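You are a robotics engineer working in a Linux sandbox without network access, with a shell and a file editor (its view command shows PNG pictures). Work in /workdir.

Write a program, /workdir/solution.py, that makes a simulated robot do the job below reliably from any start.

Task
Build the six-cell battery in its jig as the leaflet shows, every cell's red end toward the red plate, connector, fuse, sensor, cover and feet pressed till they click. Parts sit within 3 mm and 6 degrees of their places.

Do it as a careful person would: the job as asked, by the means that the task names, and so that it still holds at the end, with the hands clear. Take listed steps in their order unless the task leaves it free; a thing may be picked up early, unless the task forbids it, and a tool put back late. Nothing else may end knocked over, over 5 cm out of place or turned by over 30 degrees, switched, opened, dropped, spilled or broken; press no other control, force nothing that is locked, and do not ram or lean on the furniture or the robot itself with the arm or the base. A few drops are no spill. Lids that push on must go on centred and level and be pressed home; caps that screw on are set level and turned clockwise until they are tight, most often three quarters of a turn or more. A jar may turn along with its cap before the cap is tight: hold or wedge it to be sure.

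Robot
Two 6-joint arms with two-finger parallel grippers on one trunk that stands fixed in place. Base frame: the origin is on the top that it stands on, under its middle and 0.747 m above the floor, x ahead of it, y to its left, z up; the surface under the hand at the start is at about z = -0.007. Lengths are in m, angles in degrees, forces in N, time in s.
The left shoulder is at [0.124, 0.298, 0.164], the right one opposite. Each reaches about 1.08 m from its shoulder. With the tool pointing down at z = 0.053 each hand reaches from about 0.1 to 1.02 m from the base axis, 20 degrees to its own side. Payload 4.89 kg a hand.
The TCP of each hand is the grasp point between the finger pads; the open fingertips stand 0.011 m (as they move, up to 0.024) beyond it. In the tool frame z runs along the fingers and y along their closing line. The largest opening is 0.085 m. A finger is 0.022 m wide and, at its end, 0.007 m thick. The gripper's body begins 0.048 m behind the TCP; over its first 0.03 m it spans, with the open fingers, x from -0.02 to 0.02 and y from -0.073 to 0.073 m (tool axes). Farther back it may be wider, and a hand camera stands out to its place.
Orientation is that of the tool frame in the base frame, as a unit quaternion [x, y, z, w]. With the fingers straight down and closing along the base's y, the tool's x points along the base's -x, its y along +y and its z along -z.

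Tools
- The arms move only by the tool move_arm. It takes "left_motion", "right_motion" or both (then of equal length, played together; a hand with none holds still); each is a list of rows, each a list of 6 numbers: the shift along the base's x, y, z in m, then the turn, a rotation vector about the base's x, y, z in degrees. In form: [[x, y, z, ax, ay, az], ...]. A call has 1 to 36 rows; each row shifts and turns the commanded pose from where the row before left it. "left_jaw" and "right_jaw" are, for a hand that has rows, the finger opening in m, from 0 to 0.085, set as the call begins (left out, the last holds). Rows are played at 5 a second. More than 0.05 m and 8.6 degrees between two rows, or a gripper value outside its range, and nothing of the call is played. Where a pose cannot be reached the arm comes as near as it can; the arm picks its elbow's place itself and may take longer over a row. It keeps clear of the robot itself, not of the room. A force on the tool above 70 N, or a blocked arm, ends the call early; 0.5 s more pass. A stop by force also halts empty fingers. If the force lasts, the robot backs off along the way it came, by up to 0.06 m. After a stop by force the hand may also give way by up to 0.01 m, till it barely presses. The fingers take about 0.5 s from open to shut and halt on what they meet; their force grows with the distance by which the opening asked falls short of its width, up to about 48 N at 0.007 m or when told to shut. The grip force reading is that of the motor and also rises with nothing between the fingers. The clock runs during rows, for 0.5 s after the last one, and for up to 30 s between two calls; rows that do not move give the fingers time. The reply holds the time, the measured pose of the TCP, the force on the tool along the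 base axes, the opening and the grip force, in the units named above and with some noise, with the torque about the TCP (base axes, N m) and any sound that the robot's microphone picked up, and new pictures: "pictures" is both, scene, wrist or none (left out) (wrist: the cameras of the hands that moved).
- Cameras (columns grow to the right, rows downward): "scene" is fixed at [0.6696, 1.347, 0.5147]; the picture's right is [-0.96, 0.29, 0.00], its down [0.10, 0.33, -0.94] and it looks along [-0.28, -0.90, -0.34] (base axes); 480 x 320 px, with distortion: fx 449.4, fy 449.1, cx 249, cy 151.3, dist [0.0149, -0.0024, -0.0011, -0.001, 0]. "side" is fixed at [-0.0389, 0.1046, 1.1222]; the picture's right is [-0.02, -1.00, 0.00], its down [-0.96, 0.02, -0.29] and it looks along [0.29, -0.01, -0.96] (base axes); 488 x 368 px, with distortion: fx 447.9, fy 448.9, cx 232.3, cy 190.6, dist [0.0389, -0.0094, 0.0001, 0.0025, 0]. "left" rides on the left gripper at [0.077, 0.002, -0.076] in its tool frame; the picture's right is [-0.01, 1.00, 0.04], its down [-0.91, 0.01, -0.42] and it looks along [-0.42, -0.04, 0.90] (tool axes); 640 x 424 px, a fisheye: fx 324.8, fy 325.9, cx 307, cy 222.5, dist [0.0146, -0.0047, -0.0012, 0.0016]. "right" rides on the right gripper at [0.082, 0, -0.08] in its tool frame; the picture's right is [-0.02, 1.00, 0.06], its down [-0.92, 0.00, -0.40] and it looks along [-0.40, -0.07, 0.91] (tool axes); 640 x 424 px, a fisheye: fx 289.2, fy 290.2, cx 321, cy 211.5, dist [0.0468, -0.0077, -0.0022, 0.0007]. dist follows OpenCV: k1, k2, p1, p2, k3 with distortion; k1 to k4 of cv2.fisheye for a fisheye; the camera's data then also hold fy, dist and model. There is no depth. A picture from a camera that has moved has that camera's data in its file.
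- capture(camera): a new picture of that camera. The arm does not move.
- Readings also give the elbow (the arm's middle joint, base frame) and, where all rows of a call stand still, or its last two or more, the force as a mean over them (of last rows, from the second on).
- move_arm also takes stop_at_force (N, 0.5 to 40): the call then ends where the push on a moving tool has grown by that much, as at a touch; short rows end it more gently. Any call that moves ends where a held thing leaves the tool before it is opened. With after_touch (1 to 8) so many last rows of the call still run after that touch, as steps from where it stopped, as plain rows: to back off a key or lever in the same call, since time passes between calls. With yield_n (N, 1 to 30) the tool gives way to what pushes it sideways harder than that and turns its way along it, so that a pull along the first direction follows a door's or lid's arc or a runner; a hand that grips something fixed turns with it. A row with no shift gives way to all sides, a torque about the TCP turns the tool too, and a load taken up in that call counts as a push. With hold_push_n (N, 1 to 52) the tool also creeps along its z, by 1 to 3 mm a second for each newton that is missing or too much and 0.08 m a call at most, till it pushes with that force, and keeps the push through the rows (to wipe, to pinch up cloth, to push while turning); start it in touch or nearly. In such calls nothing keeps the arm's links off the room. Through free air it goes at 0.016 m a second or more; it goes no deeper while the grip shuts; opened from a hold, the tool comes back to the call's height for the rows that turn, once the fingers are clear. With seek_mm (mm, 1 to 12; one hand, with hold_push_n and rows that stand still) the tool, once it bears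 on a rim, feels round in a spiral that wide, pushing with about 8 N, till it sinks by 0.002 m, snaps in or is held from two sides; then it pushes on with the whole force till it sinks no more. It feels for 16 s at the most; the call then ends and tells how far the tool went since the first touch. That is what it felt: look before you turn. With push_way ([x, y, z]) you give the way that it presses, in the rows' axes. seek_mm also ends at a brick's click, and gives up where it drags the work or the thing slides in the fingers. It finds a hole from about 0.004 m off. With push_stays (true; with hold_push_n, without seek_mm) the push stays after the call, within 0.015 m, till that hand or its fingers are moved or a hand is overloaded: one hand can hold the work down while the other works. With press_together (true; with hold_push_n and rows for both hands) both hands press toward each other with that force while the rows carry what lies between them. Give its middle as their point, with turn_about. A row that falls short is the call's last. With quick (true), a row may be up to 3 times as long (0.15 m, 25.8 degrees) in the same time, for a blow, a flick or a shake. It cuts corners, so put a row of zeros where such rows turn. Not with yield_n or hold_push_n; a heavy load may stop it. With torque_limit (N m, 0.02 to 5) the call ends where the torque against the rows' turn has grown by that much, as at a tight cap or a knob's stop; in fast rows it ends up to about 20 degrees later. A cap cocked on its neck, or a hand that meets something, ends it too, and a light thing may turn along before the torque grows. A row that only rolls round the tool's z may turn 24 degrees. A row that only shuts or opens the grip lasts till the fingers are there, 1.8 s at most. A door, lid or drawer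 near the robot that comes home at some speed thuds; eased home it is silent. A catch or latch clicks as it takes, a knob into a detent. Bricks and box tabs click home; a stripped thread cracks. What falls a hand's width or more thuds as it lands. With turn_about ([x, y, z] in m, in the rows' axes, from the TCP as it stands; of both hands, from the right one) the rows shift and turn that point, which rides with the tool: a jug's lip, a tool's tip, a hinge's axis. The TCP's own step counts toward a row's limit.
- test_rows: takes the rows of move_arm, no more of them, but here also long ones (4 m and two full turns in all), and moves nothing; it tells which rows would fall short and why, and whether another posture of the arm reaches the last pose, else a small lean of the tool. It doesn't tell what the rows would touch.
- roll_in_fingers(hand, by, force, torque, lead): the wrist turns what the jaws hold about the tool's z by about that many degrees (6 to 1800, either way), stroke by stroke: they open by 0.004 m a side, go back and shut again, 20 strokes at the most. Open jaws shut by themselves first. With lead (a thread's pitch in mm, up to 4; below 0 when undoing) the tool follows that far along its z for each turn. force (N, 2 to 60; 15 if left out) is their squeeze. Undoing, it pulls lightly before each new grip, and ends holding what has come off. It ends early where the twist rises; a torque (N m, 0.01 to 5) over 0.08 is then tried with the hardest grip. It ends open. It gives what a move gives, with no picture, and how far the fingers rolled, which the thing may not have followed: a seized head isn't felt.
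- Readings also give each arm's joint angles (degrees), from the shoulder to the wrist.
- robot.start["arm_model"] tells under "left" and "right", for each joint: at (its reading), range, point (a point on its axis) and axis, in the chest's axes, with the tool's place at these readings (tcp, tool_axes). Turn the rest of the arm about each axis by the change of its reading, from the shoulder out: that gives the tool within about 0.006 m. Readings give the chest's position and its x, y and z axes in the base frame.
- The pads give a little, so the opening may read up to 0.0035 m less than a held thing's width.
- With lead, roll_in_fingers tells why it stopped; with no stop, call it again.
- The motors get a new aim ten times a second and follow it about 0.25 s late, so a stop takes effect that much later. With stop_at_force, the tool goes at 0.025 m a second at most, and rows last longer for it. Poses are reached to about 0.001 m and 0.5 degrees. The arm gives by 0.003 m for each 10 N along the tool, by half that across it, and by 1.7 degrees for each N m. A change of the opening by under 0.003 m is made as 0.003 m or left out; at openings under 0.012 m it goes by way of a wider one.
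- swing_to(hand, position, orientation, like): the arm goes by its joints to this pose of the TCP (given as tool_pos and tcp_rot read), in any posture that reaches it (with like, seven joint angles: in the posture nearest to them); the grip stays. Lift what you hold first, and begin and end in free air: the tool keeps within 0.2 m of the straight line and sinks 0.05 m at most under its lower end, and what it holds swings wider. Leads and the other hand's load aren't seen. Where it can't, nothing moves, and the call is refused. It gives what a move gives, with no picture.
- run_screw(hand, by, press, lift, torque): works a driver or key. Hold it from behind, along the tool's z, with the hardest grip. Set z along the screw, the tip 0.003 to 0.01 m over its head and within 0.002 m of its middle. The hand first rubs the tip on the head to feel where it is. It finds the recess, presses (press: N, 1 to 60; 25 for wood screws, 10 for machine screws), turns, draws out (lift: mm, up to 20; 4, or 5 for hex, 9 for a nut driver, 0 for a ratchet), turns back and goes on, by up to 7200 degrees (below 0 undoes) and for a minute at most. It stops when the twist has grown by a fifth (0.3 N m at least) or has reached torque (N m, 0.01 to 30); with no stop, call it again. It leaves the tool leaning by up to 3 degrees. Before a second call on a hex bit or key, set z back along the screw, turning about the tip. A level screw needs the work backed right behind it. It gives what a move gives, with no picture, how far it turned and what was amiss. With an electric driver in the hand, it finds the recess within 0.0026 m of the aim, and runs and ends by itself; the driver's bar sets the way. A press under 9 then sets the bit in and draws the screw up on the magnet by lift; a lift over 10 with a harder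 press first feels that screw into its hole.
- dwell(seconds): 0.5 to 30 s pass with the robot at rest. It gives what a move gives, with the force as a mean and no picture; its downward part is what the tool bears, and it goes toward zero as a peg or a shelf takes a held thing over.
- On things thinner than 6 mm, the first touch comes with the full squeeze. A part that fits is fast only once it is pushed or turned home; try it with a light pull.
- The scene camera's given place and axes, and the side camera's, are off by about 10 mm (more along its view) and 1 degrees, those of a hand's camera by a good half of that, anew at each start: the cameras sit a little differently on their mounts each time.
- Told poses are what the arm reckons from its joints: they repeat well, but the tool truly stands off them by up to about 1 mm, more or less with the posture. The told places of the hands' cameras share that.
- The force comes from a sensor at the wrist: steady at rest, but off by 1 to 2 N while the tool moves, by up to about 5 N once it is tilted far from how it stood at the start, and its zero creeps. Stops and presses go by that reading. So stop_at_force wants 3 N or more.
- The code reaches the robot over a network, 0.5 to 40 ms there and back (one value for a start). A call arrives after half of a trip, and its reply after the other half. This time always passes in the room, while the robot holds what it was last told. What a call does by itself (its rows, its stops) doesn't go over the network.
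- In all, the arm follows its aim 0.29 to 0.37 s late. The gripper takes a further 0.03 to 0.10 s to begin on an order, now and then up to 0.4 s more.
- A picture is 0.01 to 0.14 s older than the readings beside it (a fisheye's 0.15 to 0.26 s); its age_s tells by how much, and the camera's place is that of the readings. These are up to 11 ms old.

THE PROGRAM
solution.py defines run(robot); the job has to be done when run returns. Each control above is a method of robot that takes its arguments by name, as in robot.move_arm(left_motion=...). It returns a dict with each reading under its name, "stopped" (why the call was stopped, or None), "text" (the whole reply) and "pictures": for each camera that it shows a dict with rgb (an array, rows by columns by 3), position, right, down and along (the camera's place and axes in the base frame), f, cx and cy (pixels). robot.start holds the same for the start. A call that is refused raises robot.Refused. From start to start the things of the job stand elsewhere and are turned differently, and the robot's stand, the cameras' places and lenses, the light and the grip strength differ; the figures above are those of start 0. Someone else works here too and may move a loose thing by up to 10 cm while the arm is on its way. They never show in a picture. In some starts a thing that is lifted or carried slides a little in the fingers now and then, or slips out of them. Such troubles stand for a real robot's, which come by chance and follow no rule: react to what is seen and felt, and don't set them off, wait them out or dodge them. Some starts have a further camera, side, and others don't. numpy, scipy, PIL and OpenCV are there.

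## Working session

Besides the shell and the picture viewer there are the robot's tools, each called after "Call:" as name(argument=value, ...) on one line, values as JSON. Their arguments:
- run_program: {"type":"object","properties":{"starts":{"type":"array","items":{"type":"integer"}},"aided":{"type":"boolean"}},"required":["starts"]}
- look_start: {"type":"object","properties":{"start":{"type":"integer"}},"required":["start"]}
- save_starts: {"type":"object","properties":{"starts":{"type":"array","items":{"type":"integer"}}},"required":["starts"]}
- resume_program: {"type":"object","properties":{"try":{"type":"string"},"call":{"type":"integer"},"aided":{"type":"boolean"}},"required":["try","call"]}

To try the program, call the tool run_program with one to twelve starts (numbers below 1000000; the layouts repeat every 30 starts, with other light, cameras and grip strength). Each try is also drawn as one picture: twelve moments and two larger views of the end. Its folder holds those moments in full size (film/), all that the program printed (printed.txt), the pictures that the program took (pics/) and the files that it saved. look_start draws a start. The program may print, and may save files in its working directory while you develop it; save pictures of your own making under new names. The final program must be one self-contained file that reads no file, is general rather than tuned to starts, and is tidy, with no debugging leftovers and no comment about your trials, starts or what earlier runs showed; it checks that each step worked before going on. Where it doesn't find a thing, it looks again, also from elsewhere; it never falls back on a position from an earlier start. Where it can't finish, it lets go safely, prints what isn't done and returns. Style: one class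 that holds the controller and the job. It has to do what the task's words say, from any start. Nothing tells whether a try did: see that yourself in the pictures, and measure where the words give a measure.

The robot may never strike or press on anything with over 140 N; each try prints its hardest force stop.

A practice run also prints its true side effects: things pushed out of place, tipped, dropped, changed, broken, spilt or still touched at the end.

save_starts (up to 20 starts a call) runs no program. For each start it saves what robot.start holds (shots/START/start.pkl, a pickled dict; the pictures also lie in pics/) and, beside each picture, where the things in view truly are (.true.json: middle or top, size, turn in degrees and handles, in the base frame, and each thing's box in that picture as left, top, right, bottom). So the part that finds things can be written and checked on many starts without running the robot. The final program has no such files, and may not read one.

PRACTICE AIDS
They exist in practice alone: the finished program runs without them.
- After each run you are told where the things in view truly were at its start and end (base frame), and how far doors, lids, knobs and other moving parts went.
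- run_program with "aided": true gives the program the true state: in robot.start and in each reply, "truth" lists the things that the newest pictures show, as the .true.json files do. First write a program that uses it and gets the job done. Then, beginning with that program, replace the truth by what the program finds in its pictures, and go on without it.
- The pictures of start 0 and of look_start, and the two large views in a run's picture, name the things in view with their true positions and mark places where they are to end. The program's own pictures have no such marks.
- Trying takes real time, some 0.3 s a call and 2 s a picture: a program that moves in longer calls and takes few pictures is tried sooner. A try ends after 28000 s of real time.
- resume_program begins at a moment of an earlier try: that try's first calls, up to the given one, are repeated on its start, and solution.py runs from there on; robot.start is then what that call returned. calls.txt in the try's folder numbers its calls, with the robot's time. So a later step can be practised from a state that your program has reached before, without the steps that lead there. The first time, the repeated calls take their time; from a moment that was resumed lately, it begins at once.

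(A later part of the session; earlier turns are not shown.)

```bash
cd /workdir && cat src/a_kin.py src/b_shape.py src/c_parts.py
```

```text
"""Builds the six-cell battery in its jig with a two-armed robot.

The hand cameras are calibrated on the jig, the bench is surveyed, and every
part is located by fitting its edge model to close pictures.  Parts that can't
go straight to their seats are first moved, turned or stood up on a free spot.
Lengths are in metres and angles in degrees; part drawings are in millimetres.
"""
import contextlib
import itertools
import re
from types import SimpleNamespace as Record

import cv2
import numpy as np
from scipy import ndimage
from scipy.optimize import linear_sum_assignment
from scipy.spatial import ConvexHull
from scipy.spatial.transform import Rotation

# ---------------------------------------------------------------- geometry

MM = 0.001
EX, EY, EZ = np.eye(3)
DOWN = np.diag([-1.0, 1.0, -1.0])
CORNERS = np.array(list(itertools.product((-1.0, 1.0), repeat=3)))


def turn(axis, degrees=1.0):
    return Rotation.from_rotvec(np.radians(degrees) * np.asarray(axis, float)).as_matrix()


def turn_between(first, second):
    """The rotation vector, in degrees, that takes one pose's axes to another's."""
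    return Rotation.from_matrix(second[:3, :3] @ first[:3, :3].T).as_rotvec(degrees=True)


def pose(place=(0, 0, 0), axes=np.eye(3)):
    """A 4 x 4 pose, or a stack of them."""
    result = np.zeros(np.broadcast_shapes(np.shape(place)[:-1], np.shape(axes)[:-2]) + (4, 4))
    result[..., :3, :3], result[..., :3, 3], result[..., 3, 3] = axes, place, 1
    return result


def inverse(frame):
    return np.linalg.inv(frame)


def shifted(frame, shift):
    return pose(frame[..., :3, 3] + shift, frame[..., :3, :3])


def nudged(frame, step):
    """The pose shifted by step[:3] mm and turned about its origin by step[3:6] degrees."""
    return pose(frame[..., :3, 3] + step[..., :3] * MM, turn(step[..., 3:6]) @ frame[..., :3, :3])


def step_between(first, second):
    return np.r_[(second - first)[:3, 3] / MM, turn_between(first, second)]


def scaled(frame, factor):
    return frame * [factor, factor, factor, 1]


def placed(frame, points):
    origin = frame[:3, 3] if frame.ndim == 2 else frame[..., None, :3, 3]
    return np.asarray(points) @ np.swapaxes(frame[..., :3, :3], -1, -2) + origin


def unit(vector):
    return vector / (np.linalg.norm(vector, axis=-1, keepdims=True) + 1e-12)


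def dot(first, second):
    return (first * second).sum(-1)


def heading(vector):
    return np.degrees(np.arctan2(vector[..., 1], vector[..., 0]))


def wrapped(degrees):
    return (degrees + 180) % 360 - 180


def segment_gap(a0, a1, b0, b1):
    """The distance between segments a and b."""
    u, v, w = a1 - a0, b1 - b0, a0 - b0
    uu, uv, vv, uw, vw = dot(u, u) + 1e-12, dot(u, v), dot(v, v) + 1e-12, dot(u, w), dot(v, w)
    s = np.clip((uv * vw - vv * uw) / (uu * vv - uv * uv + 1e-15), 0, 1)
    t = np.clip((uv * s + vw) / vv, 0, 1)
    s = np.clip((uv * t - uw) / uu, 0, 1)
    return np.linalg.norm(w + u * s[..., None] - v * t[..., None], axis=-1)


def box_gap(points, frame, half):
    """The signed distance of points from a box."""
    excess = np.abs((points - frame[:3, 3]) @ frame[:3, :3]) - half
    return np.linalg.norm(np.maximum(excess, 0), axis=-1) + np.minimum(excess.max(-1), 0)


# ---------------------------------------------------------------- the arms

SIDE = {"left": 1.0, "right": -1.0}
OTHER = {"left": "right", "right": "left"}
BASE = {hand: np.array([0.06, 0.42 * side, 0.1638]) for hand, side in SIDE.items()}
UPPER_ARM, FOREARM, WRIST_OFFSET, WRIST_LINK, TOOL_LENGTH = 0.425, 0.392, 0.134, 0.1, 0.242
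JOINT_LOW = np.array([-165, -90, 14, -60, 22, -171])
JOINT_HIGH = np.array([165, 108, 161, 268, 158, 171])
LINK_RADII = np.array([0.074, 0.063, 0.041, 0.06, 0.035, 0.041, 0.036, 0.038, 0.014, 0.007, 0.006, 0.006])
LINK_BULK = np.array([0.079, 0.065, 0.05, 0.06, 0.045, 0.048, 0.048, 0.045, 0.022, 0.03, 0.013, 0.013])
POST = np.array([[[[0, 0, -0.05], [0, 0, 0.034]], [[0.052, 0, 0.098], [-0.09, 0, 0.098]], [[0, 0, 0.094], [-0.158, 0, 0.8]]]])
POST_RADII, POST_BULK = np.array([0.031, 0.005, 0.0]), np.array([0.057, 0.031, 0.025])
SELF_MARGIN, ARMS_APART = 0.025, 0.065
PARK_JOINTS = [(pan, -24, 78, 54, 90, 0) for pan in (0, -30, -65, 35, -100, 70)]
EASY_JOINTS = np.array([0, 5, 112, 117, 90, 0])
ROW_UNITS = np.array([MM, MM, MM, 1, 1, 1])
WIDEST = 0.085
PAD_WIDTH, PAD_THICKNESS, PAD_LENGTH = 0.022, 0.0075, 0.0375


def tip_reach(opening):
    """How far the fingertips stand beyond the TCP."""
    return np.interp(opening, (0, 0.008, 0.018, 0.026, 0.035, 0.045, 0.055, 0.063, 0.07, 0.078, 0.0853),
                     (0.0241, 0.0243, 0.0242, 0.0238, 0.023, 0.0217, 0.0198, 0.0179, 0.0159, 0.0132, 0.0104))


def arm_state(hand, tools, opening=WIDEST):
    """Joint angles and link segments of an arm, elbow up, for a stack of tool poses."""
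    tools = np.asarray(tools).reshape(-1, 4, 4)
    side, base = SIDE[hand], BASE[hand]
    x, y, z, tcp = (tools[:, :3, k] for k in range(4))
    wrist3 = tcp - TOOL_LENGTH * z
    radius = np.maximum(np.linalg.norm((wrist3 - base)[:, :2], axis=1), WRIST_OFFSET)
    pan = np.radians(heading(wrist3 - base)) + side * np.arcsin(WRIST_OFFSET / radius)
    ahead = np.stack([np.cos(pan), np.sin(pan), 0 * pan], 1)
    inward = side * np.cross(ahead, EZ)
    pitch = np.arctan2(-dot(z, ahead), -z[:, 2])
    link = ahead * np.cos(pitch)[:, None] - EZ * np.sin(pitch)[:, None]
    wrist2 = wrist3 - WRIST_LINK * link
    out, up = dot(wrist2 - base, ahead), (wrist2 - base)[:, 2]
    bend = np.arccos(np.clip((out ** 2 + up ** 2 - UPPER_ARM ** 2 - FOREARM ** 2) / (2 * UPPER_ARM * FOREARM), -1, 1))
    lift = np.arctan2(out, up) - np.arctan2(FOREARM * np.sin(bend), UPPER_ARM + FOREARM * np.cos(bend))
    swing = np.arccos(np.clip(dot(z, inward), -1, 1))
    roll = np.arctan2(side * dot(np.cross(link, x), z), -dot(link, x))
    joints = np.degrees(np.stack([-side * pan, lift, bend, lift + bend - pitch, swing, roll], 1))
    root = np.broadcast_to(base, tcp.shape)
    elbow = root + UPPER_ARM * (ahead * np.sin(lift)[:, None] + EZ * np.cos(lift)[:, None])
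    spread = (opening / 2 + 0.002) * y
    knuckles = (0.049 + 0.1 * opening) * y
    tip = tcp + (tip_reach(opening) - 0.008) * z
    links = [(root - 0.16 * EZ, root + 0.02 * EZ),
             (root + 0.038 * inward, root + 0.158 * inward),
             (root + 0.138 * inward, elbow + 0.138 * inward),
             (elbow + 0.027 * inward, elbow + 0.147 * inward),
             (elbow + 0.007 * inward, wrist2 - 0.127 * inward),
             (wrist2 - 0.147 * inward, wrist2 - 0.007 * inward),
             (wrist2 - 0.02 * link, wrist3),
             (wrist3 - 0.02 * z, tcp - 0.09 * z),
             (tcp - 0.057 * z - knuckles, tcp - 0.057 * z + knuckles),
             (tcp - 0.1 * z + 0.04 * x, tcp - 0.098 * z + 0.082 * x),
             (tcp - 0.03 * z + spread, tip + spread),
             (tcp - 0.03 * z - spread, tip - spread)]
    return joints, np.array(links).transpose(2, 0, 1, 3)


def tool_poses(hand, joints):
    """The tool poses for a stack of joint angles."""
    side = SIDE[hand]
    pan, lift, bend, wrist, swing, roll = np.radians(joints).T[..., None]
    ahead = EX * np.cos(pan) - side * EY * np.sin(pan)
    inward, pitch = side * np.cross(ahead, EZ), lift + bend - wrist
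    link = ahead * np.cos(pitch) - EZ * np.sin(pitch)
    z = inward * np.cos(swing) - np.sin(swing) * (ahead * np.sin(pitch) + EZ * np.cos(pitch))
    x = side * np.sin(roll) * np.cross(z, link) - link * np.cos(roll)
    place = (BASE[hand] + ahead * (UPPER_ARM * np.sin(lift) + FOREARM * np.sin(lift + bend))
             + EZ * (UPPER_ARM * np.cos(lift) + FOREARM * np.cos(lift + bend))
             + WRIST_OFFSET * inward + WRIST_LINK * link + TOOL_LENGTH * z)
    return pose(place, np.stack([x, np.cross(z, x), z], -1))


def link_gaps(links, radii, others, other_radii):
    """The gaps between each of a stack of arms' links and each of some other links."""
    gaps = segment_gap(links[:, :, None, 0], links[:, :, None, 1], others[:, None, :, 0], others[:, None, :, 1])
    return gaps - radii[:, None] - other_radii


def arm_gap(hand, tools, other_tools, opening=WIDEST):
    radii = LINK_RADII + 0.015 * np.isin(np.arange(12), (1, 2, 3))
    return link_gaps(arm_state(hand, tools, opening)[1][:, 2:], radii[2:], arm_state(OTHER[hand], other_tools)[1], radii).min((1, 2))


def posture_gap(hand, tools, other_tools):
    """How far apart, in degrees of the big joints, an arm's postures for tool poses are."""
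    return np.abs((arm_state(hand, tools)[0][:, None] - arm_state(hand, other_tools)[0]) * (1, 1, 1, 0.4, 0.4, 0.15)).max(-1)


def robot_clearance(hand, tools, other_tools, opening=WIDEST):
    """For each tool pose, the room left to the robot's own parts; negative out of reach."""
    joints, links = arm_state(hand, tools, opening)
    gap = np.min([link_gaps(links[:, 5:], LINK_RADII[5:], links[:, :3], LINK_RADII[:3]).min((1, 2)),
                  link_gaps(links[:, 3:], LINK_RADII[3:], POST, POST_RADII).min((1, 2)), arm_gap(hand, tools, other_tools, opening)], 0)
    return np.where(((joints > JOINT_LOW) & (joints < JOINT_HIGH)).all(1), gap - SELF_MARGIN, -1.0)


def robot_balls(hand, tool, other_tool):
    """Middles and radii of balls that fill what a hand's camera may see of the post and the arms."""
    links = np.vstack([POST[0], arm_state(hand, tool)[1][0, :6], arm_state(OTHER[hand], other_tool)[1][0]])
    return np.linspace(links[:, 0], links[:, 1], 12).reshape(-1, 3), np.tile(np.r_[POST_BULK, LINK_BULK[:6], LINK_BULK], 12)


def rows_through(start, targets):
    """The rows, rounded as the robot rounds them, that lead through poses; and the poses before and after each."""
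    rows, poses = [], [start]
    for target in targets:
        count = max(np.linalg.norm((target - poses[-1])[:3, 3]) / 0.045, np.linalg.norm(turn_between(poses[-1], target)) / 8, 1)
        for left in range(int(np.ceil(count)), 0, -1):
            step = (step_between(poses[-1], target) / left).round(1)
            rows.append((step * ROW_UNITS).tolist())
            poses.append(nudged(poses[-1], step))
    return rows, np.array(poses)


def between(poses):
    """The poses a third and two thirds of the way from each pose to the next."""
    steps = np.array([step_between(first, second) for first, second in zip(poses, poses[1:])])
    return np.concatenate([nudged(poses[:-1], share * steps) for share in (1 / 3, 2 / 3)])


def arc(hand, start, goal):
    """Tool poses, about a row apart, along which the joints turn evenly and the height changes evenly."""
    ends = arm_state(hand, [start, goal])[0]
    path = tool_poses(hand, np.linspace(*ends, 40))
    twists = np.degrees(Rotation.from_matrix(path[1:, :3, :3] @ path[:-1, :3, :3].transpose(0, 2, 1)).magnitude())
    effort = np.r_[0, np.maximum(np.linalg.norm(np.diff(path[:, :3, 3], axis=0), axis=1) / 0.043, twists / 7.8).cumsum()]
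    shares = np.interp(np.linspace(0, effort[-1], int(effort[-1]) + 2), effort, np.linspace(0, 1, 40))[1:-1]
    path = tool_poses(hand, ends[0] + shares[:, None] * (ends[1] - ends[0]))
    path[:, 2, 3] = start[2, 3] + shares * (goal[2, 3] - start[2, 3])
    return np.concatenate([path, [goal]])


# ---------------------------------------------------------------- solid models

MAP_CORNER, MAP_SHAPE = np.array([-0.3, -1.0]), (2000, 1300)


def block(xs, ys, zs, bevel=0.0):
    """The corners of a box, bevelled round its bottom; a bare number spans both ways."""
    xs, ys = (np.array(span if np.ndim(span) else (-span, span), float) for span in (xs, ys))
    inset = np.array([bevel, -bevel]) / 2
    return np.array(list(itertools.product(xs, ys, (zs[0] + bevel, zs[1])))
                    + list(itertools.product(xs + inset, ys + inset, zs[:1])))


def drum(rings, along=2, sides=24):
    """The corners of a round solid, from the (place, radius) of its rings."""
    angles = np.arange(sides) * 2 * np.pi / sides
    points = [(radius * np.cos(a), radius * np.sin(a), place) for place, radius in rings for a in angles]
    return np.roll(points, along - 2, axis=1)


def outline(xs, ys, z):
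    return np.array([(xs[i], ys[k], z) for i, k in ((0, 0), (1, 0), (1, 1), (0, 1), (0, 0))])


def lattice(xs, ys, zs, step):
    """Evenly spread points over three spans; a bare number is a single place."""
    lines = [np.linspace(*span, int(abs(span[1] - span[0]) / step) + 2) if np.ndim(span) else [span] for span in (xs, ys, zs)]
    return np.array(list(itertools.product(*lines)), float)


def inside(planes, points):
    return (points @ planes[:, :3].T + planes[:, 3]).max(-1) < 0


def build_model(solids, marks=(), prints=(), scale=1.0, piece=4.0, faces=(np.eye(3),), origin=(0, 0, 0)):
    """Edge pieces and coloured surface points of a union of convex (colour, corners) solids.

    Marks are lines, and prints are (colour, outline) rectangles, drawn as on a top face
    and then turned onto each of the faces.  Only the first and the last colour are looked for.
    """
    hulls = [ConvexHull(corners) for _, corners in solids]
    planes = [np.unique(hull.equations.round(7), axis=0) for hull in hulls]
    patch = sum(hull.area for hull in hulls) / 160
    palette = solids[0][0], (prints or solids)[-1][0]
    pieces, samples = [], []
    chance = np.random.default_rng(0)

    def cut(start, end, fewest):
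        count = max(int(np.linalg.norm(end - start) / piece + 0.6), fewest)
        return [(start + (end - start) * (k + 0.5) / count, (end - start) / count) for k in range(count)]

    for index, ((colour, corners), hull) in enumerate(zip(solids, hulls)):
        others = [(solids[k][0], planes[k]) for k in range(len(solids)) if k != index]
        for face, neighbours in enumerate(hull.neighbors):
            for k, neighbour in enumerate(neighbours):
                first, second = hull.equations[[face, neighbour], :3]
                if neighbour < face or first @ second > 0.9999:
                    continue
                beside = 0.02 * unit(np.array([first - second, second - first])) + 0.002 * unit(first + second)
                for middle, span in cut(*corners[np.delete(hull.simplices[face], k)], 0):
                    buried = any(inside(other, np.vstack([middle + beside, middle + 0.02 * unit(first + second)])).all()
                                 or (name == colour and inside(other, middle + beside).any()) for name, other in others)
                    if not buried:
                        pieces.append((middle, span, first, second))
        triangles = corners[hull.simplices]
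        areas = np.linalg.norm(np.cross(triangles[:, 1] - triangles[:, 0], triangles[:, 2] - triangles[:, 0]), axis=1) / 2
        for face in np.searchsorted(areas.cumsum(), np.arange(patch / 2, 0.999 * hull.area, patch)):
            point, normal = chance.dirichlet((1.3, 1.3, 1.3)) @ triangles[face], hull.equations[face, :3]
            printed = [name for name, rim in prints if normal[2] > 0.9 and (rim[0] < point)[:2].all() and (point < rim[2])[:2].all()]
< truncated lines 311-329 >
...**{name: vars(model)[name][keep] for name in ("middles", "spans", "firsts", "seconds", "smooth")})


def stamp(relief, model, frame):
    """Raises a height map, with one cell to the millimetre, to the top of a model."""
    for corners, planes in zip(model.bodies, model.planes):
        cells = (placed(frame, corners)[:, :2] - MAP_CORNER) / MM
        (x0, y0), (x1, y1) = np.clip([cells.min(0), cells.max(0) + 2], 0, MAP_SHAPE[::-1]).astype(int)
        xs, ys = np.arange(x0, x1) * MM + MAP_CORNER[0], np.arange(y0, y1)[:, None] * MM + MAP_CORNER[1]
        top, bottom = np.inf, -np.inf
        for a, b, rise, offset in planes @ inverse(frame):
            heights = -(a * xs + b * ys + offset) / (rise if abs(rise) > 1e-6 else 1e-6)
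            top, bottom = (np.minimum(top, heights), bottom) if rise >= -1e-6 else (top, np.maximum(bottom, heights))
        relief[y0:y1, x0:x1] = np.maximum(relief[y0:y1, x0:x1], np.where(top > bottom, top, -1))


def under(chart, points):
    """The values of a map of the bench under points."""
    cells = np.clip((points[..., :2] - MAP_CORNER) / MM + 0.5, 0, np.array(MAP_SHAPE[::-1]) - 1).astype(int)
    return chart[cells[..., 1], cells[..., 0]]


def widened(chart, reach):
    """The largest value within so many cells."""
    return cv2.dilate(chart, cv2.getStructuringElement(cv2.MORPH_ELLIPSE, (2 * reach + 1,) * 2))


def gripper_solids(opening):
    """Pads, fingers, linkage and palm in the tool frame, in millimetres."""
    gap, tip = opening / 2 / MM, tip_reach(opening) / MM
    pad = block(11, (gap, gap + PAD_THICKNESS / MM), (tip - PAD_LENGTH / MM, tip))
    finger = np.vstack([block(7, (gap + 7, gap + 11.5), (tip - 8, tip - 7)), block(8, (gap + 7, gap + 15), (tip - 39, tip - 38))])
    linkage = np.vstack([block(15, (gap + 2, gap + 22), (tip - 40, tip - 38.5)), block(20, (0, 0.4 * gap + 57), (-75, tip - 62))])
    return [("black", corners * [1, side, 1]) for side in (1, -1) for corners in (pad, finger, linkage)] + [
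        ("black", block(38, 45, (-100, -66)))]


def pad_model():
    """The lines that the hand camera sees on the pads of the open fingers."""
    lines = [np.roll(outline((44.22, 49.38), (-26.61, 7.78), 11), 1, axis=1),
             np.array([(8, 42.82, 11.01), (-11.03, 42.82, 11.01), (-11.03, 42.82, -20)])]
    face = turn(EY, 90)
    return build_model(gripper_solids(WIDEST)[-1:], [(line * [1, side, 1]) @ face for line in lines for side in (1, -1)], faces=[face])


def overlap(first, second, share=0.4, margin=2 * MM):
    """Whether that share of one of two parts would lie in the room that the other takes up."""
    return any(np.mean(box_gap(placed(a.frame, a.kind.model.points), b.frame, b.kind.model.half) < margin) > share
               for a, b in ((first, second), (second, first)))


def gripper_points(*openings):
    """Points, in the tool frame, on whatever of the gripper may meet the bench first."""
    points = [lattice((-38, 38), (-45, 45), -66, 20)]
    for opening in openings:
        gap, tip = opening / 2 / MM, tip_reach(opening) / MM
        finger = np.vstack([lattice((-11, 11), (gap, gap + 7.5), tip, 4.5), lattice((-11, 11), (gap + 1, gap + 11), tip - 7, 8),
                            lattice((-11, 11), (gap + 1, gap + 12), tip - 18, 12), lattice((-15, 15), (gap + 2, gap + 22), tip - 38, 16),
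                            lattice((-20, 20), 0.4 * gap + 57, tip - 62, 21)])
        points += [finger, finger * [1, -1, 1]]
    return np.vstack(points) * MM


def grasp_set(grips):
    """Tool poses in a part's frame, with their widths and merits; a group shares one orientation."""
    found = []
    leans = [0, 180] + [side * lean for side in (1, -1) for lean in (15, 30, 37, 45, 60, 75, 90, 105, 120, 135, 150)]
    for group, ((across, width, length, span, liking), flip, lean) in enumerate(itertools.product(grips, (0, 180), leans)):
        axes = across @ turn(EY, lean) @ turn(EZ, flip) @ DOWN
        face = lattice((-length, length), 0, span, 0.7 * MM) @ across.T
        sideways, _, depth = (face @ axes).T
        wanted = min(min(2 * length, PAD_WIDTH) * np.ptp(span) * 0.75, 130 * MM * MM)
        for offset in MM * np.array([0, -2, 2, -4, 4, -6, 6, -8, 8, -10, 10, -13, 13, -20, 20, -30, 30, -45, 45]):
            strip = np.abs(sideways - offset) < PAD_WIDTH / 2 - MM
            for bite in MM * np.r_[3, 4, 4.6, 5.3, 6:10, 10.5:17:1.5] if strip.any() and abs(offset) < 1.5 * np.abs(sideways).max() else ():
                tip = depth[strip].min() + bite
                touched = strip & (depth < tip)
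                share = touched.mean() * 2 * length * np.ptp(span) / wanted
                if share > 0.15 and (bite > 0.0045 or lean % 90 == 0):
                    merit = (liking + min(share, 1) ** 0.5 - 20 * abs(sideways[touched].mean() - offset)
                             - 12 * np.linalg.norm(face[touched, :2].mean(0)))
                    found.append((pose(axes @ (offset, 0, tip - tip_reach(width)), axes), width, merit, group))
    return Record(**dict(zip(("frames", "widths", "merits", "groups"), map(np.array, zip(*found)))))


def headroom(relief, tools, points):
    """For each tool pose, how far the lowest of its points stays above a height map."""
    points = placed(tools, points)
    return (points[..., 2] - under(relief, points)).min(-1)


# ---------------------------------------------------------------- the kit, at its nominal size

JIG_HALF, TRAY_HALF = np.array([139.62, 54.59]), np.array([139.7, 129.7])
JIG_HEIGHT, TRAY_HEIGHT = 0.010, 0.006
JIG_LABEL = (-75.36, 75.36), (-51.54, -38.2)
BAYS, ROWS, CHANNEL = (-71.3, 0, 71.3), (-16.3, 5.3), 21.6
STEPS = (("shell",), ("minus plate", "link plate", "plus plate"), ("board", "connector", "fuse", "sensor"),
         ("cell",), ("cover",), ("foot",))
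LOOK_ALIKES = ("minus plate", "link plate", "board", "connector", "foot")

# hue, its latitude, and the ranges of saturation and of brightness on a face that looks up
COLOURS = {"blue": (205, 14, 0.35, 1, 0.35, 3), "red": (0, 12, 0.4, 1, 0.35, 3), "orange": (26, 9, 0.35, 1, 0.5, 3),
           "yellow": (54, 12, 0.45, 1, 0.45, 3), "cream": (55, 22, 0.13, 0.34, 0.65, 3), "green": (128, 28, 0.14, 1, 0.2, 0.85),
           "white": (0, 180, 0, 0.15, 0.68, 3), "paper": (0, 180, 0, 0.15, 0.72, 3), "grey": (0, 180, 0, 0.11, 0.4, 0.9),
           "metal": (0, 180, 0, 0.25, 0.25, 1.15), "slate": (0, 180, 0, 0.15, 0.1, 0.62), "black": (0, 180, 0, 0.25, 0, 0.48)}
SIDE_LIGHT = 0.55


def jig_model(scale=1.0):
    """The jig, from the middle of its top face; x runs to the plus end, y to the back."""
    solids = [("orange", block(*JIG_HALF, (-9, 0)))]
    for mirror in CORNERS[1::2]:
        solids += [("black", block((113.28, 119.26), (13.58, 35.54), (0, 3.8)) * mirror),
                   ("black", block((97.3, 113.28), (29.56, 35.54), (0, 3.8)) * mirror)]
    return build_model(solids, [outline(*JIG_LABEL, 0.1)], scale=scale, piece=7)


def tray_model(hand):
    """The tray on that hand's side with its empty nests, from the middle of its top face."""
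    if hand == "left":
        nests = [block(6.5, 3.5, (0, 3)) + (x, y, 0) for x in (-90, -30, 30, 90) for y in (-67.5, -108)]
    else:
        nests = [block(2.9, 3, (0, 5)) + (41.8 * k + x, y, 0) for k in np.arange(-2.5, 3) for x in (-9, 9) for y in (41, 91)]
        nests += [block(6, 6, (0, 8)) + (x, -20, 0) for x in (40, 95)]
        nests += [block(3.3, 7.3, (0, 3)) + (x, -20, 0) for x in (-100.2, -20)]
        nests += [block(3.3, 7.3, (0, 3)) + (x, -85, 0) for x in (-99.2, -71, -23.1, -7, 38.9, 51.1)]
    return build_model([("white", block(*TRAY_HALF, (-6, 0)))] + [("grey", nest) for nest in nests], piece=7)


def leaflet_model():
    """The leaflet on its stand, from the middle of its front edge on the table."""
    sheet = block(204, (0, 290), (-2, 0)) @ turn(EX, 60.7).T + (0, 0, 2)
    return build_model([("white", sheet), ("grey", block(204, (2, 186), (0, 3)))], piece=12)


def leaflet_boxes(stand):
    """Boxes, as (pose, half sizes), that hold the leaflet and the strut behind it; the stand's pose carries its scale."""
    size = np.linalg.norm(stand[:3, 0])
    sheet, strut = pose(axes=turn(EX, 60.7)) @ pose((0, 0.145, -0.04)), pose((0, 0.14, 0.085))
    return [(scaled(stand @ frame, 1 / size), size * np.array(half) + 0.01)
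            for frame, half in ((sheet, (0.206, 0.147, 0.038)), (strut, (0.206, 0.046, 0.085)))]


def surroundings(jig):
    """Boxes that hold the wall behind the bench and the conveyor on its right."""
    return [(jig @ pose((0, 0.94, 0)), np.array([2, 0.5, 2])), (jig @ pose((1.29, 0.2, 0)), np.array([0.5, 0.55, 2]))]


def shell_solids():
    walls = [block(112.4, 28.95, (0, 2)), block(110, (15.13, 17.18), (1, 10.9))]
    for side in (1, -1):
        post = np.vstack([block((102.9, 109.1), (17.5, 25.7), (1, 16.4)), block((104.7, 107.3), (19.3, 23.9), (16.4, 19))])
        walls += [block(112.4, (26.04, 28.95), (0, 10.9)) * [1, side, 1], post * [side, 1, 1],
                  block((109.45, 112.4), 28.95, (0, 10.9)) * [side, 1, 1]]
    walls += [block((bay - 32.9, bay + 32.9), (-6.62, -4.41), (1, 9.6)) for bay in BAYS]
    walls += [block(xs, (16, 27), (1, 10.1))
              for xs in ((-87.6, -84.3), (-3.15, 3.45), (32.6, 39.6), (56.45, 63.65), (76.4, 79.9))]
    return [("slate", wall) for wall in walls]


def part_kinds(scale):
    """What is known of each kind of part, in a frame at its middle with z up as it is fitted.

    rests: attitudes in which it lies; twins: turns that leave it the same; flips: turns that leave
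    its outline the same; sign: the printed patch, and bare ones beside it, that tell those apart;
    grips: (axes with y as the closing line, width, half length and span in z of the gripped face, liking);
    axis: what a round part rolls about; seats: (x, y, height of its bottom, heading) in the shell; crown: where it is pressed;
    catch: the height over its seat from which a part that clicks has to be pushed.
    """
    level, half_turn = np.eye(3), turn(EZ, 180)
    lying, on_end, lengthwise = turn(EX, 90), turn(EY, 90), turn(EZ, -90)
    kinds = {}

    def add(name, solids, grips, seats, rests=(level,), twins=(level,), flips=(level,), sign=None, axis=None, catch=0, crown=None, **drawing):
        rise = max(corners[:, 2].max() for _, corners in solids) / 2
        size = scale * MM
        kinds[name] = Record(
            name=name, colour=solids[0][0], model=build_model(solids, scale=scale, origin=rise * EZ, **drawing),
            rests=rests, twins=twins, flips=flips, sign=sign, axis=axis, catch=catch * size,
            crown=(rise * EZ if crown is None else crown - rise * EZ) * size,
            grasps=grasp_set([(axes, width * size, length * size, np.array(span) * size, liking)
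                              for axes, width, length, span, liking in grips]),
            seats=[pose(np.array([x, y, z + rise - 9.5]) * size, turn(EZ, way)) for x, y, z, way in seats])

    def printed(normal, across, tint, *patches):
        return Record(normal=normal, across=across, tint=tint, patches=[patch * scale * MM for patch in patches])

    def band(low, high):
        return lattice((-3.5, 3.5), 3.95, (low, high), 0.6)

    arm = np.array([(1.2, -1.2, 2.3), (3.8, -1.2, 2.3), (3.8, 1.2, 2.3), (1.2, 1.2, 2.3)])
    add("shell", shell_solids(), [(level, 58, 60, (-9.5, 1.5), 0)], [(0, 0, 0, 0)], flips=(level, half_turn), crown=(0, CHANNEL, 10.9), piece=6,
        marks=[arm @ turn(EZ, way) + (bay + 20, y, 0) for way in (0, 90, 180, 270) for bay in BAYS for y in (-15.63, 6.36)])
    for name, colour, places in (("minus", "black", (-106.9,)), ("link", "white", (-35.65, 35.65)), ("plus", "red", (106.9,))):
        add(name + " plate", [(colour, block(20.05, 2.5, (0, 17), 2)), ("metal", block(17.2, 2.55, (4.5, 14.8)))],
            [(level, 5, 20, (-6.5, 8.5), 0), (lengthwise, 40.1, 2.5, (-6.5, 8.5), -0.3), (lying, 17, 19, (-1.9, 1.9), -0.5)],
            [(x, -5.5, 2.5, 90) for x in places],
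            rests=(level, lying), twins=(level, half_turn), flips=(level, turn(EY, 180)), piece=3)
    faces = lying, half_turn @ lying
    chips = block((8, 18), (8.4, 15.1), (0, 2.18)), block((-32.06, -26.15), (9.2, 14), (0, 2.18))
    pads = [outline((x - 1.37, x + 1.37), (13.83, 17.8), 0.86) for x in (-14.83, -9.83, -4.83, 23.29, 28.29, 33.29)]
    add("board", [("metal", block(40.15, 3.95, (0, 5.42), 1.6)), ("metal", block(38.96, 0.81, (17.9, 18)))]
        + [("black", chip @ face.T) for chip in chips for face in faces] + [("green", block(38.96, 0.81, (5.41, 17.95)))],
        [(level, 3, 39, (-4, 9), 0), (lengthwise, 80.2, 3.95, (-8, -5), -0.6)], [(-43.7, CHANNEL, 2.5, 0)],
        rests=(level, turn(EX, 100)), twins=(level, half_turn), marks=pads, faces=faces)
    pins = np.vstack([lattice(x, (-1.8, 1.8), 10.5, 0.6) for x in range(-9, 10, 3)])
    for name, colour, half, height, x, flips, sign in (
            ("connector", "cream", 14.05, 21, 18, (0, 180), printed(EZ, EX, (0, 0, -12), pins, pins + 1.5 * EX)),
            ("fuse", "orange", 8, 17.5, 48, (0, 90, 180, 270), printed(EY, EZ, (-3, 0, 3), band(3.8, 5.8), band(-1, 1) * [0.4, 1, 1])),
            ("sensor", "yellow", 6, 17.5, 70, (0, 180), printed(EY, EZ, (-6, -6, 0), band(4.4, 5.6), band(1.9, 2.4), band(7.6, 7.8)))):
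        span = 1.6 - height / 2, height / 2
        add(name, [(colour, block(half, 3.95, (0, height), 1.6))],
            [(level, 7.9, half, span, 0), (lengthwise, 2 * half, 3.95, span, -0.3), (lying, height, half - 1, (-3.1, 3.1), -0.4)],
            [(x, CHANNEL, 2.5, 0)],
            rests=(level, lying, on_end), twins=(level, half_turn), flips=[turn(EY, flip) for flip in flips],
            sign=sign, catch=6.7, piece=2.5)
    add("cell", [("blue", drum([(-32, 9.13), (18.3, 9.13)], 0) + 9.13 * EZ), ("red", drum([(18.3, 9.13), (32, 9.13)], 0) + 9.13 * EZ)],
        [(lengthwise, 65, 6, (-2.1, 7.9), 0), (level, 18.2, 32, (-3.1, -0.9), -0.3)], [(x, y, 2.7, 0) for y in ROWS[::-1] for x in BAYS],
        twins=[turn(EX, roll) for roll in range(-45, 46, 15)], axis=EX, piece=4.5)
    hole = np.roll(drum([(12.3, 3.2), (12.3, 3.2)], sides=8), 1, axis=0)[:9]
    add("cover", [("slate", block(112.35, 28.9, (0, 12.25)))], [(level, 58, 60, (-6.1, 6.1), 0)], [(0, 0, 11.2, 0)],
        flips=(level, half_turn), catch=4.8, piece=6, prints=[("paper", outline((-60.18, 60.18), (-24.22, 12.07), 12.3))],
        marks=[outline((3, 33), (17.3, 25.9), 12.3)] + [hole + (x, CHANNEL, 0) for x in (-93, 93)])
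    add("foot", [("grey", drum([(7.3, 7), (15.3, 6.9)], sides=16)), ("slate", drum([(0, 2.2), (2, 3), (7.3, 3)], sides=12))],
        [(turn(EZ, way), 13.6, 4, (-0.35, 7.35), 0) for way in range(0, 180, 45)] + [(lying, 15.3, 2.5, (-2.5, 2.5), -0.8)],
        [(x, CHANNEL, 16.4, 0) for x in (-93, 93)],
        rests=(level, turn(EY, 90), turn(EY, 57), turn(EY, 180)), twins=[turn(EZ, way) for way in range(0, 360, 45)], axis=EZ, catch=4.8, piece=3)
    return kinds
```

```bash
cd /workdir && sed -n 68,95p src/b_shape.py && cat src/d_vis.py
```

```text
        areas = np.linalg.norm(np.cross(triangles[:, 1] - triangles[:, 0], triangles[:, 2] - triangles[:, 0]), axis=1) / 2
        for face in np.searchsorted(areas.cumsum(), np.arange(patch / 2, 0.999 * hull.area, patch)):
            point, normal = chance.dirichlet((1.3, 1.3, 1.3)) @ triangles[face], hull.equations[face, :3]
            printed = [name for name, rim in prints if normal[2] > 0.9 and (rim[0] < point)[:2].all() and (point < rim[2])[:2].all()]
            if colour in palette and not any(inside(other, point + 0.02 * normal) for _, other in others):
                samples.append(((printed + [colour])[0], point, normal))
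    for line, face in itertools.product(list(marks) + [rim for _, rim in prints], faces):
        for start, end in zip(line, line[1:]):
            pieces += [(face @ middle, face @ span, face @ EZ, face @ EZ) for middle, span in cut(start, end, 1)]
    size = scale * MM
    middles, spans, firsts, seconds = map(np.array, zip(*pieces))
    colours, points, normals = map(np.array, zip(*samples))
    bodies = [(corners - origin) * size for _, corners in solids]
    bend = dot(firsts, seconds)
    return Record(middles=(middles - origin) * size, spans=spans * size, firsts=firsts, seconds=seconds,
                  smooth=(bend > 0.85) & (bend < 0.9999), colours=palette,
                  tones=(colours != solids[0][0]).astype(int), points=(points - origin) * size,
                  normals=normals, patch=patch, bodies=bodies, corners=np.vstack(bodies), half=np.vstack(bodies).max(0),
                  planes=[np.c_[each[:, :3], (each[:, 3] + each[:, :3] @ origin) * size] for each in planes])


def with_edges(model, keep):
    return altered(model, **{name: vars(model)[name][keep] for name in ("middles", "spans", "firsts", "seconds", "smooth")})


def stamp(relief, model, frame):
    """Raises a height map, with one cell to the millimetre, to the top of a model."""
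    for corners, planes in zip(model.bodies, model.planes):


# ---------------------------------------------------------------- cameras and model fitting

def project(view, points, camera=None):
    """Fisheye pixels of points in the base frame."""
    camera = view.camera if camera is None else camera
    local = (points - camera[:3, 3]) @ camera[:3, :3]
    radius = np.sqrt(local[..., 0] ** 2 + local[..., 1] ** 2) + 1e-12
    angle = np.minimum(np.arctan2(radius, local[..., 2]), 1.6)
    square, k = angle * angle, view.distortion
    bent = angle * (1 + square * (k[0] + square * (k[1] + square * (k[2] + square * k[3]))))
    return local[..., :2] * (bent / radius)[..., None] * view.focal + view.centre


def sight_lines(view, pixels):
    """Unit rays through pixels, in the camera's axes."""
    plain = (pixels - view.centre) / view.focal
    bent = np.linalg.norm(plain, axis=-1) + 1e-12
    angle, k = bent, view.distortion
    for _ in range(8):
        square = angle * angle
        angle = bent / (1 + square * (k[0] + square * (k[1] + square * (k[2] + square * k[3]))))
    return np.concatenate([plain * (np.sin(angle) / bent)[..., None], np.cos(angle)[..., None]], -1)


def sample(image, pixels, mode=cv2.INTER_LINEAR):
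    """The image's values at pixels of any shape; zero outside it."""
    flat = pixels.reshape(-1, 2)
    grid = np.zeros((len(flat) // 1024 + 1, 1024, 2), np.float32)
    grid.reshape(-1, 2)[:len(flat)] = flat
    values = cv2.remap(image, grid, None, mode).reshape((-1,) + image.shape[2:])
    return np.float32(values[:len(flat)]).reshape(pixels.shape[:-1] + image.shape[2:])


def altered(record, **changes):
    return Record(**{**vars(record), **changes})


def blank_out(view, corners, margin):
    """Marks the pixels behind a convex body as hidden."""
    starts, ends = (corners[each] for each in np.triu_indices(len(corners), 1))
    points = corners if len(corners) > 24 else np.linspace(starts, ends, 9).reshape(-1, 3)
    points = points[unit(points - view.camera[:3, 3]) @ view.camera[:3, 2] > 0.15]
    if len(points) > 2:
        hull = cv2.convexHull(project(view, points).round().astype(np.int32))
        cv2.fillConvexPoly(view.clear, hull, 0)
        cv2.polylines(view.clear, [hull], True, 0, 2 * margin + 1)


def frame_view(view, mount, margin=2):
    """Sets a view's camera pose and marks the pixels that are lit and not taken up by the robot."""
    view.camera = view.told @ mount
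    circle = np.linalg.norm(project(view, turn(EY, 63) @ EZ, pose()) - view.centre)
    view.lit = cv2.circle(np.zeros(view.image.shape[:2], np.uint8), tuple(map(int, view.centre)), int(circle), 1, -1)
    view.lit = np.pad(view.lit[4:-4, 4:-4], 4)
    view.clear = view.lit.copy()
    for _, corners in gripper_solids(view.opening):
        blank_out(view, placed(view.tool, corners * MM), margin)
    points, radii = robot_balls(view.hand, view.tool, view.other)
    ranges = np.linalg.norm(points - view.camera[:3, 3], axis=1)
    ahead = (points - view.camera[:3, 3]) @ view.camera[:3, 2] > 0.1 * ranges
    for pixel, share in zip(project(view, points[ahead]), (radii / ranges)[ahead]):
        cv2.circle(view.clear, tuple(map(int, pixel)), int(1.05 * view.focal[0] * np.arcsin(min(share, 0.7))), 0, -1)
    return view


def visible_edges(model, eye):
    """Which edge pieces face an eye that is given in the model's frame."""
    first, second = dot(eye - model.middles, model.firsts) > 0, dot(eye - model.middles, model.seconds) > 0
    return np.where(model.smooth, first != second, first | second)


def hidden_by(model, eye, points):
    """Which points the model hides from an eye, all in the model's frame."""
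    rays = eye - points
    starts = points + 0.15 * MM * unit(rays)
    hidden = np.zeros(len(points), bool)
    for planes in model.planes:
        height, rate = starts @ planes[:, :3].T + planes[:, 3] + 1e-6, rays @ planes[:, :3].T + 1e-15
        enter = np.where(rate < 0, -height / rate, 0).max(1)
        leave = np.where(rate > 0, -height / rate, 1).min(1)
        hidden |= enter < leave
    return hidden


def edges_in_sight(view, camera, model, frame, blockers=()):
    """Middles and spans, in the model's frame, of the edge pieces that a view shows."""
    eye = placed(inverse(frame), camera[:3, 3])
    keep = visible_edges(model, eye)
    middles, spans = model.middles[keep], model.spans[keep]
    keep = np.abs(dot(unit(spans), unit(eye - middles))) < 0.95
    if len(model.planes) > 1:
        keep &= ~hidden_by(model, eye, middles)
    for other, other_frame in blockers:
        back = inverse(other_frame)
        keep &= ~hidden_by(other, placed(back, camera[:3, 3]), placed(back @ frame, middles))
    keep &= sample(view.clear, project(view, placed(frame, middles), camera)) > 0
    return middles[keep], spans[keep]


def measure_edges(view, camera, middles, spans, window):
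    """Finds the picture's edge near each piece: its plane of sight, strength and offset in pixels."""
    centre = project(view, middles, camera)
    run = project(view, middles + spans / 2, camera) - project(view, middles - spans / 2, camera)
    across = unit(run[:, ::-1] * [-1, 1])
    offsets = np.arange(-window - 2, window + 2.1, 0.5)
    pixels = (centre[:, None, None] + np.linspace(-0.4, 0.4, 5)[:, None, None] * run[:, None, None]
              + offsets[:, None] * across[:, None, None])
    profile = sample(view.image, pixels, cv2.INTER_CUBIC).mean(1)
    slope = 2 * np.linalg.norm(ndimage.gaussian_filter1d(profile, 1.0, axis=1, order=1), axis=2)
    before, here, after = slope[:, :-2], slope[:, 1:-1], slope[:, 2:]
    peaks = (here > before) & (here >= after) & (np.abs(offsets[1:-1]) <= window)
    merit = peaks * np.sqrt(np.maximum(here - 1.0, 0)) * np.exp(-0.8 * (offsets[1:-1] / window) ** 2)
    best = np.arange(len(merit)), merit.argmax(1)
    offset = offsets[1:-1][best[1]] + 0.25 * (before - after)[best] / np.minimum((before - 2 * here + after)[best], -1e-6)
    strength = np.where(merit[best] > 0, np.clip((here[best] - np.median(slope, 1) - 0.7) / 3.5, 0, 1), 0)
    offset = np.where(strength > 0, offset, 0)
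    found = centre + offset[:, None] * across
    return unit(np.cross(sight_lines(view, found - unit(run)), sight_lines(view, found + unit(run)))), strength, offset


def fit_edges(scene, spread, windows, start=None):
    """Fits parameters so that models lie on the pictures' edges.

    scene(parameters) lists (view, camera pose, model, model pose, things in front), and
    spread says how far each parameter is expected to lie from zero.  Returns the
    parameters and, for each entry, the share of its edges that the picture bears out.
    """
    spread = np.asarray(spread, float)
    values = np.zeros(len(spread)) if start is None else np.array(start, float)

    def observe(window):
        found = []
        for view, camera, model, frame, blockers in scene(values):
            middles, spans = edges_in_sight(view, camera, model, frame, blockers)
            found.append((middles,) + measure_edges(view, camera, placed(frame, middles), spans @ frame[:3, :3].T, window))
        return found

    def misses(trial, found):
        return np.concatenate([dot(unit(placed(inverse(camera) @ frame, middles)), planes) * view.focal[0]
                               for (view, camera, _, frame, _), (middles, planes, _, _) in zip(scene(trial), found)])

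    for window in windows:
        found = observe(window)
        miss, strength = misses(values, found), np.concatenate([each[2] for each in found])
        slopes = np.array([(misses(values + step, found) - miss) / 0.01 for step in 0.01 * np.eye(len(values))]).T
        step = np.zeros(len(values))
        for softness in (1.0, 0.5, 0.25, 0.2):
            weight = strength / (1 + ((miss + slopes @ step) / (softness * window)) ** 2)
            normal = slopes.T @ (slopes * weight[:, None]) + np.diag(spread ** -2)
            step = -np.linalg.solve(normal, slopes.T @ (weight * miss) + values / spread ** 2)
        values = values + step
    support = [np.sum(strength * np.exp(-offset ** 2)) / (len(strength) + 1) for _, _, strength, offset in observe(2.5)]
    return values, np.array(support)


# ---------------------------------------------------------------- telling parts from the bench

TABLE, TRAY, JIG, PLINTH = 1, 2, 3, 4
GROUND_SPREAD = {TABLE: (0.05, 0.2, 0.13), TRAY: (0.025, 0.13, 0.05), JIG: (0.07, 0.18, 0.1), PLINTH: (0.05, 0.2, 0.15)}


def greenness(image):
    return (image[..., 1] - image[..., 0]) / (image[..., 1] + image[..., 0] + 5)


def likeness(name, shades, light=1.0, shadow=1.0):
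    """How well hue, saturation and brightness agree with a named colour, from 0 to 1; shadow may dim and tint it further."""
    hue, latitude, dullest, richest, darkest, brightest = COLOURS[name]
    hues, saturations, values = shades[..., 0], shades[..., 1], shades[..., 2] / light
    misfit = (np.maximum(np.abs(wrapped(hues - hue)) - latitude, 0) / 7) ** 2
    misfit += ((saturations - np.clip(saturations, dullest, richest / shadow)) / (0.05 + 0.12 * dullest)) ** 2
    misfit += (np.log(values / np.clip(values, darkest * shadow, brightest)) / 0.28) ** 2
    return np.exp(-misfit / 2)


def usual_colour(image, region):
    """The smooth colour of a region, continued beyond it."""
    small = cv2.resize(np.dstack([image * region[..., None], region.astype(np.float32)]), None,
                       fx=0.25, fy=0.25, interpolation=cv2.INTER_AREA)
    filled = small + 0.01 * cv2.GaussianBlur(small, (0, 0), 5) + 1e-6 * np.r_[np.median(image[region][::7], 0), 1]
    smooth = cv2.medianBlur((filled[..., :3] / filled[..., 3:] + 0.49).astype(np.uint8), 27)
    return cv2.resize(smooth.astype(np.float32), region.shape[::-1])


def weigh_pixels(view, balance, paint, busy):
    """Works out each pixel's colour, how unlike the bare bench it is, and the run of the edges."""
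    image = cv2.GaussianBlur(np.float32(view.image), (0, 0), 0.8)
    view.shades = cv2.cvtColor(image * balance + 4, cv2.COLOR_RGB2HSV)
    bleached = (image.max(-1) > 220) & (view.shades[..., 1] < 0.17) | (image.min(-1) > 220)
    view.shades[bleached, :2] = COLOURS["cream"][0], 0.11
    green, value, plain = greenness(image * balance), view.shades[..., 2], (view.clear > 0) & ~busy
    view.bench = paint > 0
    table = value[plain & (paint == TABLE)]
    value /= 2.2 * np.median(table) if len(table) > 500 else np.percentile(value, 90)
    view.odd = np.zeros_like(value)
    white = np.percentile(np.r_[value[plain & (paint == TRAY)], 1], 80)
    for ground, typical in ((TABLE, green > 0.04), (TRAY, (value > 0.68 * white) & (view.shades[..., 1] < 0.2)),
                            (JIG, green < -0.04), (PLINTH, (value < 0.6) & (view.shades[..., 1] < 0.25))):
        here = paint == ground
        region = here & plain & typical
        if region.sum() > 30:
            change = np.log((image[here] + 6) / (usual_colour(image, region)[here] + 6))
            tint, darker, lighter = GROUND_SPREAD[ground]
            light = change.mean(1)
            misfit = (change.std(1) / tint) ** 2 + (light / np.where(light < 0, darker, lighter)) ** 2
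            view.odd[here] = np.clip((misfit - 1.5) / 5, 0, 1)
    vivid = np.max([likeness(name, view.shades[busy]) for name in ("blue", "yellow")], 0) ** 4
    view.odd[busy] *= np.where(paint[busy] == TRAY, np.clip(-20 * green[busy] - 0.5, vivid, 1), vivid)
    view.sure = np.where(busy, view.odd, 1)
    across, down = (cv2.Sobel(image, -1, *order) / (8 * np.sqrt(image + 20)) for order in ((1, 0), (0, 1)))
    energy = dot(across, across) + dot(down, down)
    view.grain = np.dstack([dot(across, across) - dot(down, down), 2 * dot(across, down)])
    view.grain /= (cv2.dilate(energy, np.ones((3, 3))) + 0.06)[..., None]


def discount(view, model, frame):
    """Takes the pixels that a fitted part accounts for as no sign of anything else."""
    rest = altered(view, clear=np.ones_like(view.clear))
    blank_out(rest, placed(frame, CORNERS * model.half if len(model.bodies) > 2 else model.corners), 2)
    here = rest.clear == 0
    view.odd[here] *= 1 - np.max([likeness(name, view.shades[here], light) for name in model.colours for light in (SIDE_LIGHT, 1)], 0)
    view.sure[here] = np.maximum(view.odd[here], 0.25)


def pose_scores(model, frames, views):
    """For a stack of poses: the evidence for the model there, and its share of the most there could be."""
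    evidence, most, weights = np.zeros(len(frames)), 1e-9, 1e-9
    some = np.random.default_rng(0).permutation(len(model.middles))[:200]
    lengths = np.linalg.norm(model.spans[some], axis=1) / MM * len(model.middles) / len(some)
    points, middles, aheads = (placed(frames, each) for each in (model.points, model.middles[some], (model.middles + 0.1 * model.spans)[some]))
    for view in views:
        eyes = ((view.camera[:3, 3] - frames[:, :3, 3])[:, None] @ frames[:, :3, :3])[:, 0]
        slants = unit(eyes) @ model.normals.T
        owner, index = np.nonzero((slants > 0.05) & (points[..., 2] > under(view.rim, points)))
        pixels = project(view, points[owner, index])
        tones = (model.tones + 2 * (frames[:, 2, :3] @ model.normals.T > 0.7))[owner, index]
        faces = owner, model.patch * slants[owner, index], sample(view.clear, pixels), np.choose(tones, sample(view.marks, pixels).T)
        first, second = (eyes @ normals[some].T > dot(normals, model.middles)[some] for normals in (model.firsts, model.seconds))
        owner, index = np.nonzero(np.where(model.smooth[some], first != second, first | second) & (middles[..., 2] > under(view.rim, middles)))
        pixels, ahead = project(view, middles[owner, index]), project(view, aheads[owner, index])
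        (u, v), grain = unit(ahead - pixels).T, sample(view.grain, pixels)
        edges = (owner, lengths[index] * np.where((first != second)[owner, index], 3, 1.2), grain[:, 2],
                 (grain[:, 0] * (v * v - u * u) - 2 * grain[:, 1] * u * v - 0.25) / 0.75)
        weight = 1 / np.median(dot(eyes, eyes))
        weights += weight
        for owner, area, seen, agreement in (faces, edges):
            evidence += weight * np.bincount(owner, area * seen * agreement, len(frames))
            most += weight * np.bincount(owner, area * (0.3 + 0.7 * seen), len(frames))
    return evidence / weights, evidence / most


def marked(view, model, spot, others):
    """A cut-out of a view round a spot, scored for the model's two colours, with other parts left out."""
    view = altered(view, clear=view.clear.copy())
    for other, frame in others:
        blank_out(view, placed(frame, other.corners if len(other.bodies) < 3 else CORNERS * other.half), 0)
    pixels = project(view, spot + CORNERS * (model.half.max() * np.array([1.2, 1.2, 0]) + 0.025))
    (x0, y0), (x1, y1) = np.clip([pixels.min(0), pixels.max(0)], [[0], [2]], np.array(view.clear.shape[::-1]) - [[2], [0]]).astype(int)
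    image, shades, odd, sure, clear, grain = (each[y0:y1, x0:x1] for each in (
        view.image, view.shades, view.odd, view.sure, view.clear, view.grain))
    tones = [likeness(name, shades, light, light) * np.maximum(0.7 + 1.1 * odd, 1.3 * (name == "paper")) - 0.7 - 0.1 * sure
             for light in (SIDE_LIGHT, 1.0) for name in model.colours]
    return altered(view, image=image, clear=clear, centre=view.centre - (x0, y0), marks=np.float32(np.dstack(tones)),
                   grain=np.float32(np.dstack([grain, clear * (0.2 + 0.8 * sure)])))


def lettering(sign, frame, view):
    """How clearly a view shows a part's print, from 1 up where it is there; None where that face is out of sight."""
    print_points = placed(frame, sign.patches[0])
    if (unit(view.camera[:3, 3] - print_points[0]) @ frame[:3, :3] @ sign.normal < 0.25
            or sample(view.clear, project(view, print_points)).min() == 0):
        return None
    shifts = np.outer(np.arange(-1, 1.1, 0.5) * MM, sign.across)[:, None]
    ink, *bare = (np.log(sample(view.image, project(view, placed(frame, patch + shifts))) + 25).mean(1) @ sign.tint for patch in sign.patches)
    return np.min(ink - bare, 0).max()
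```

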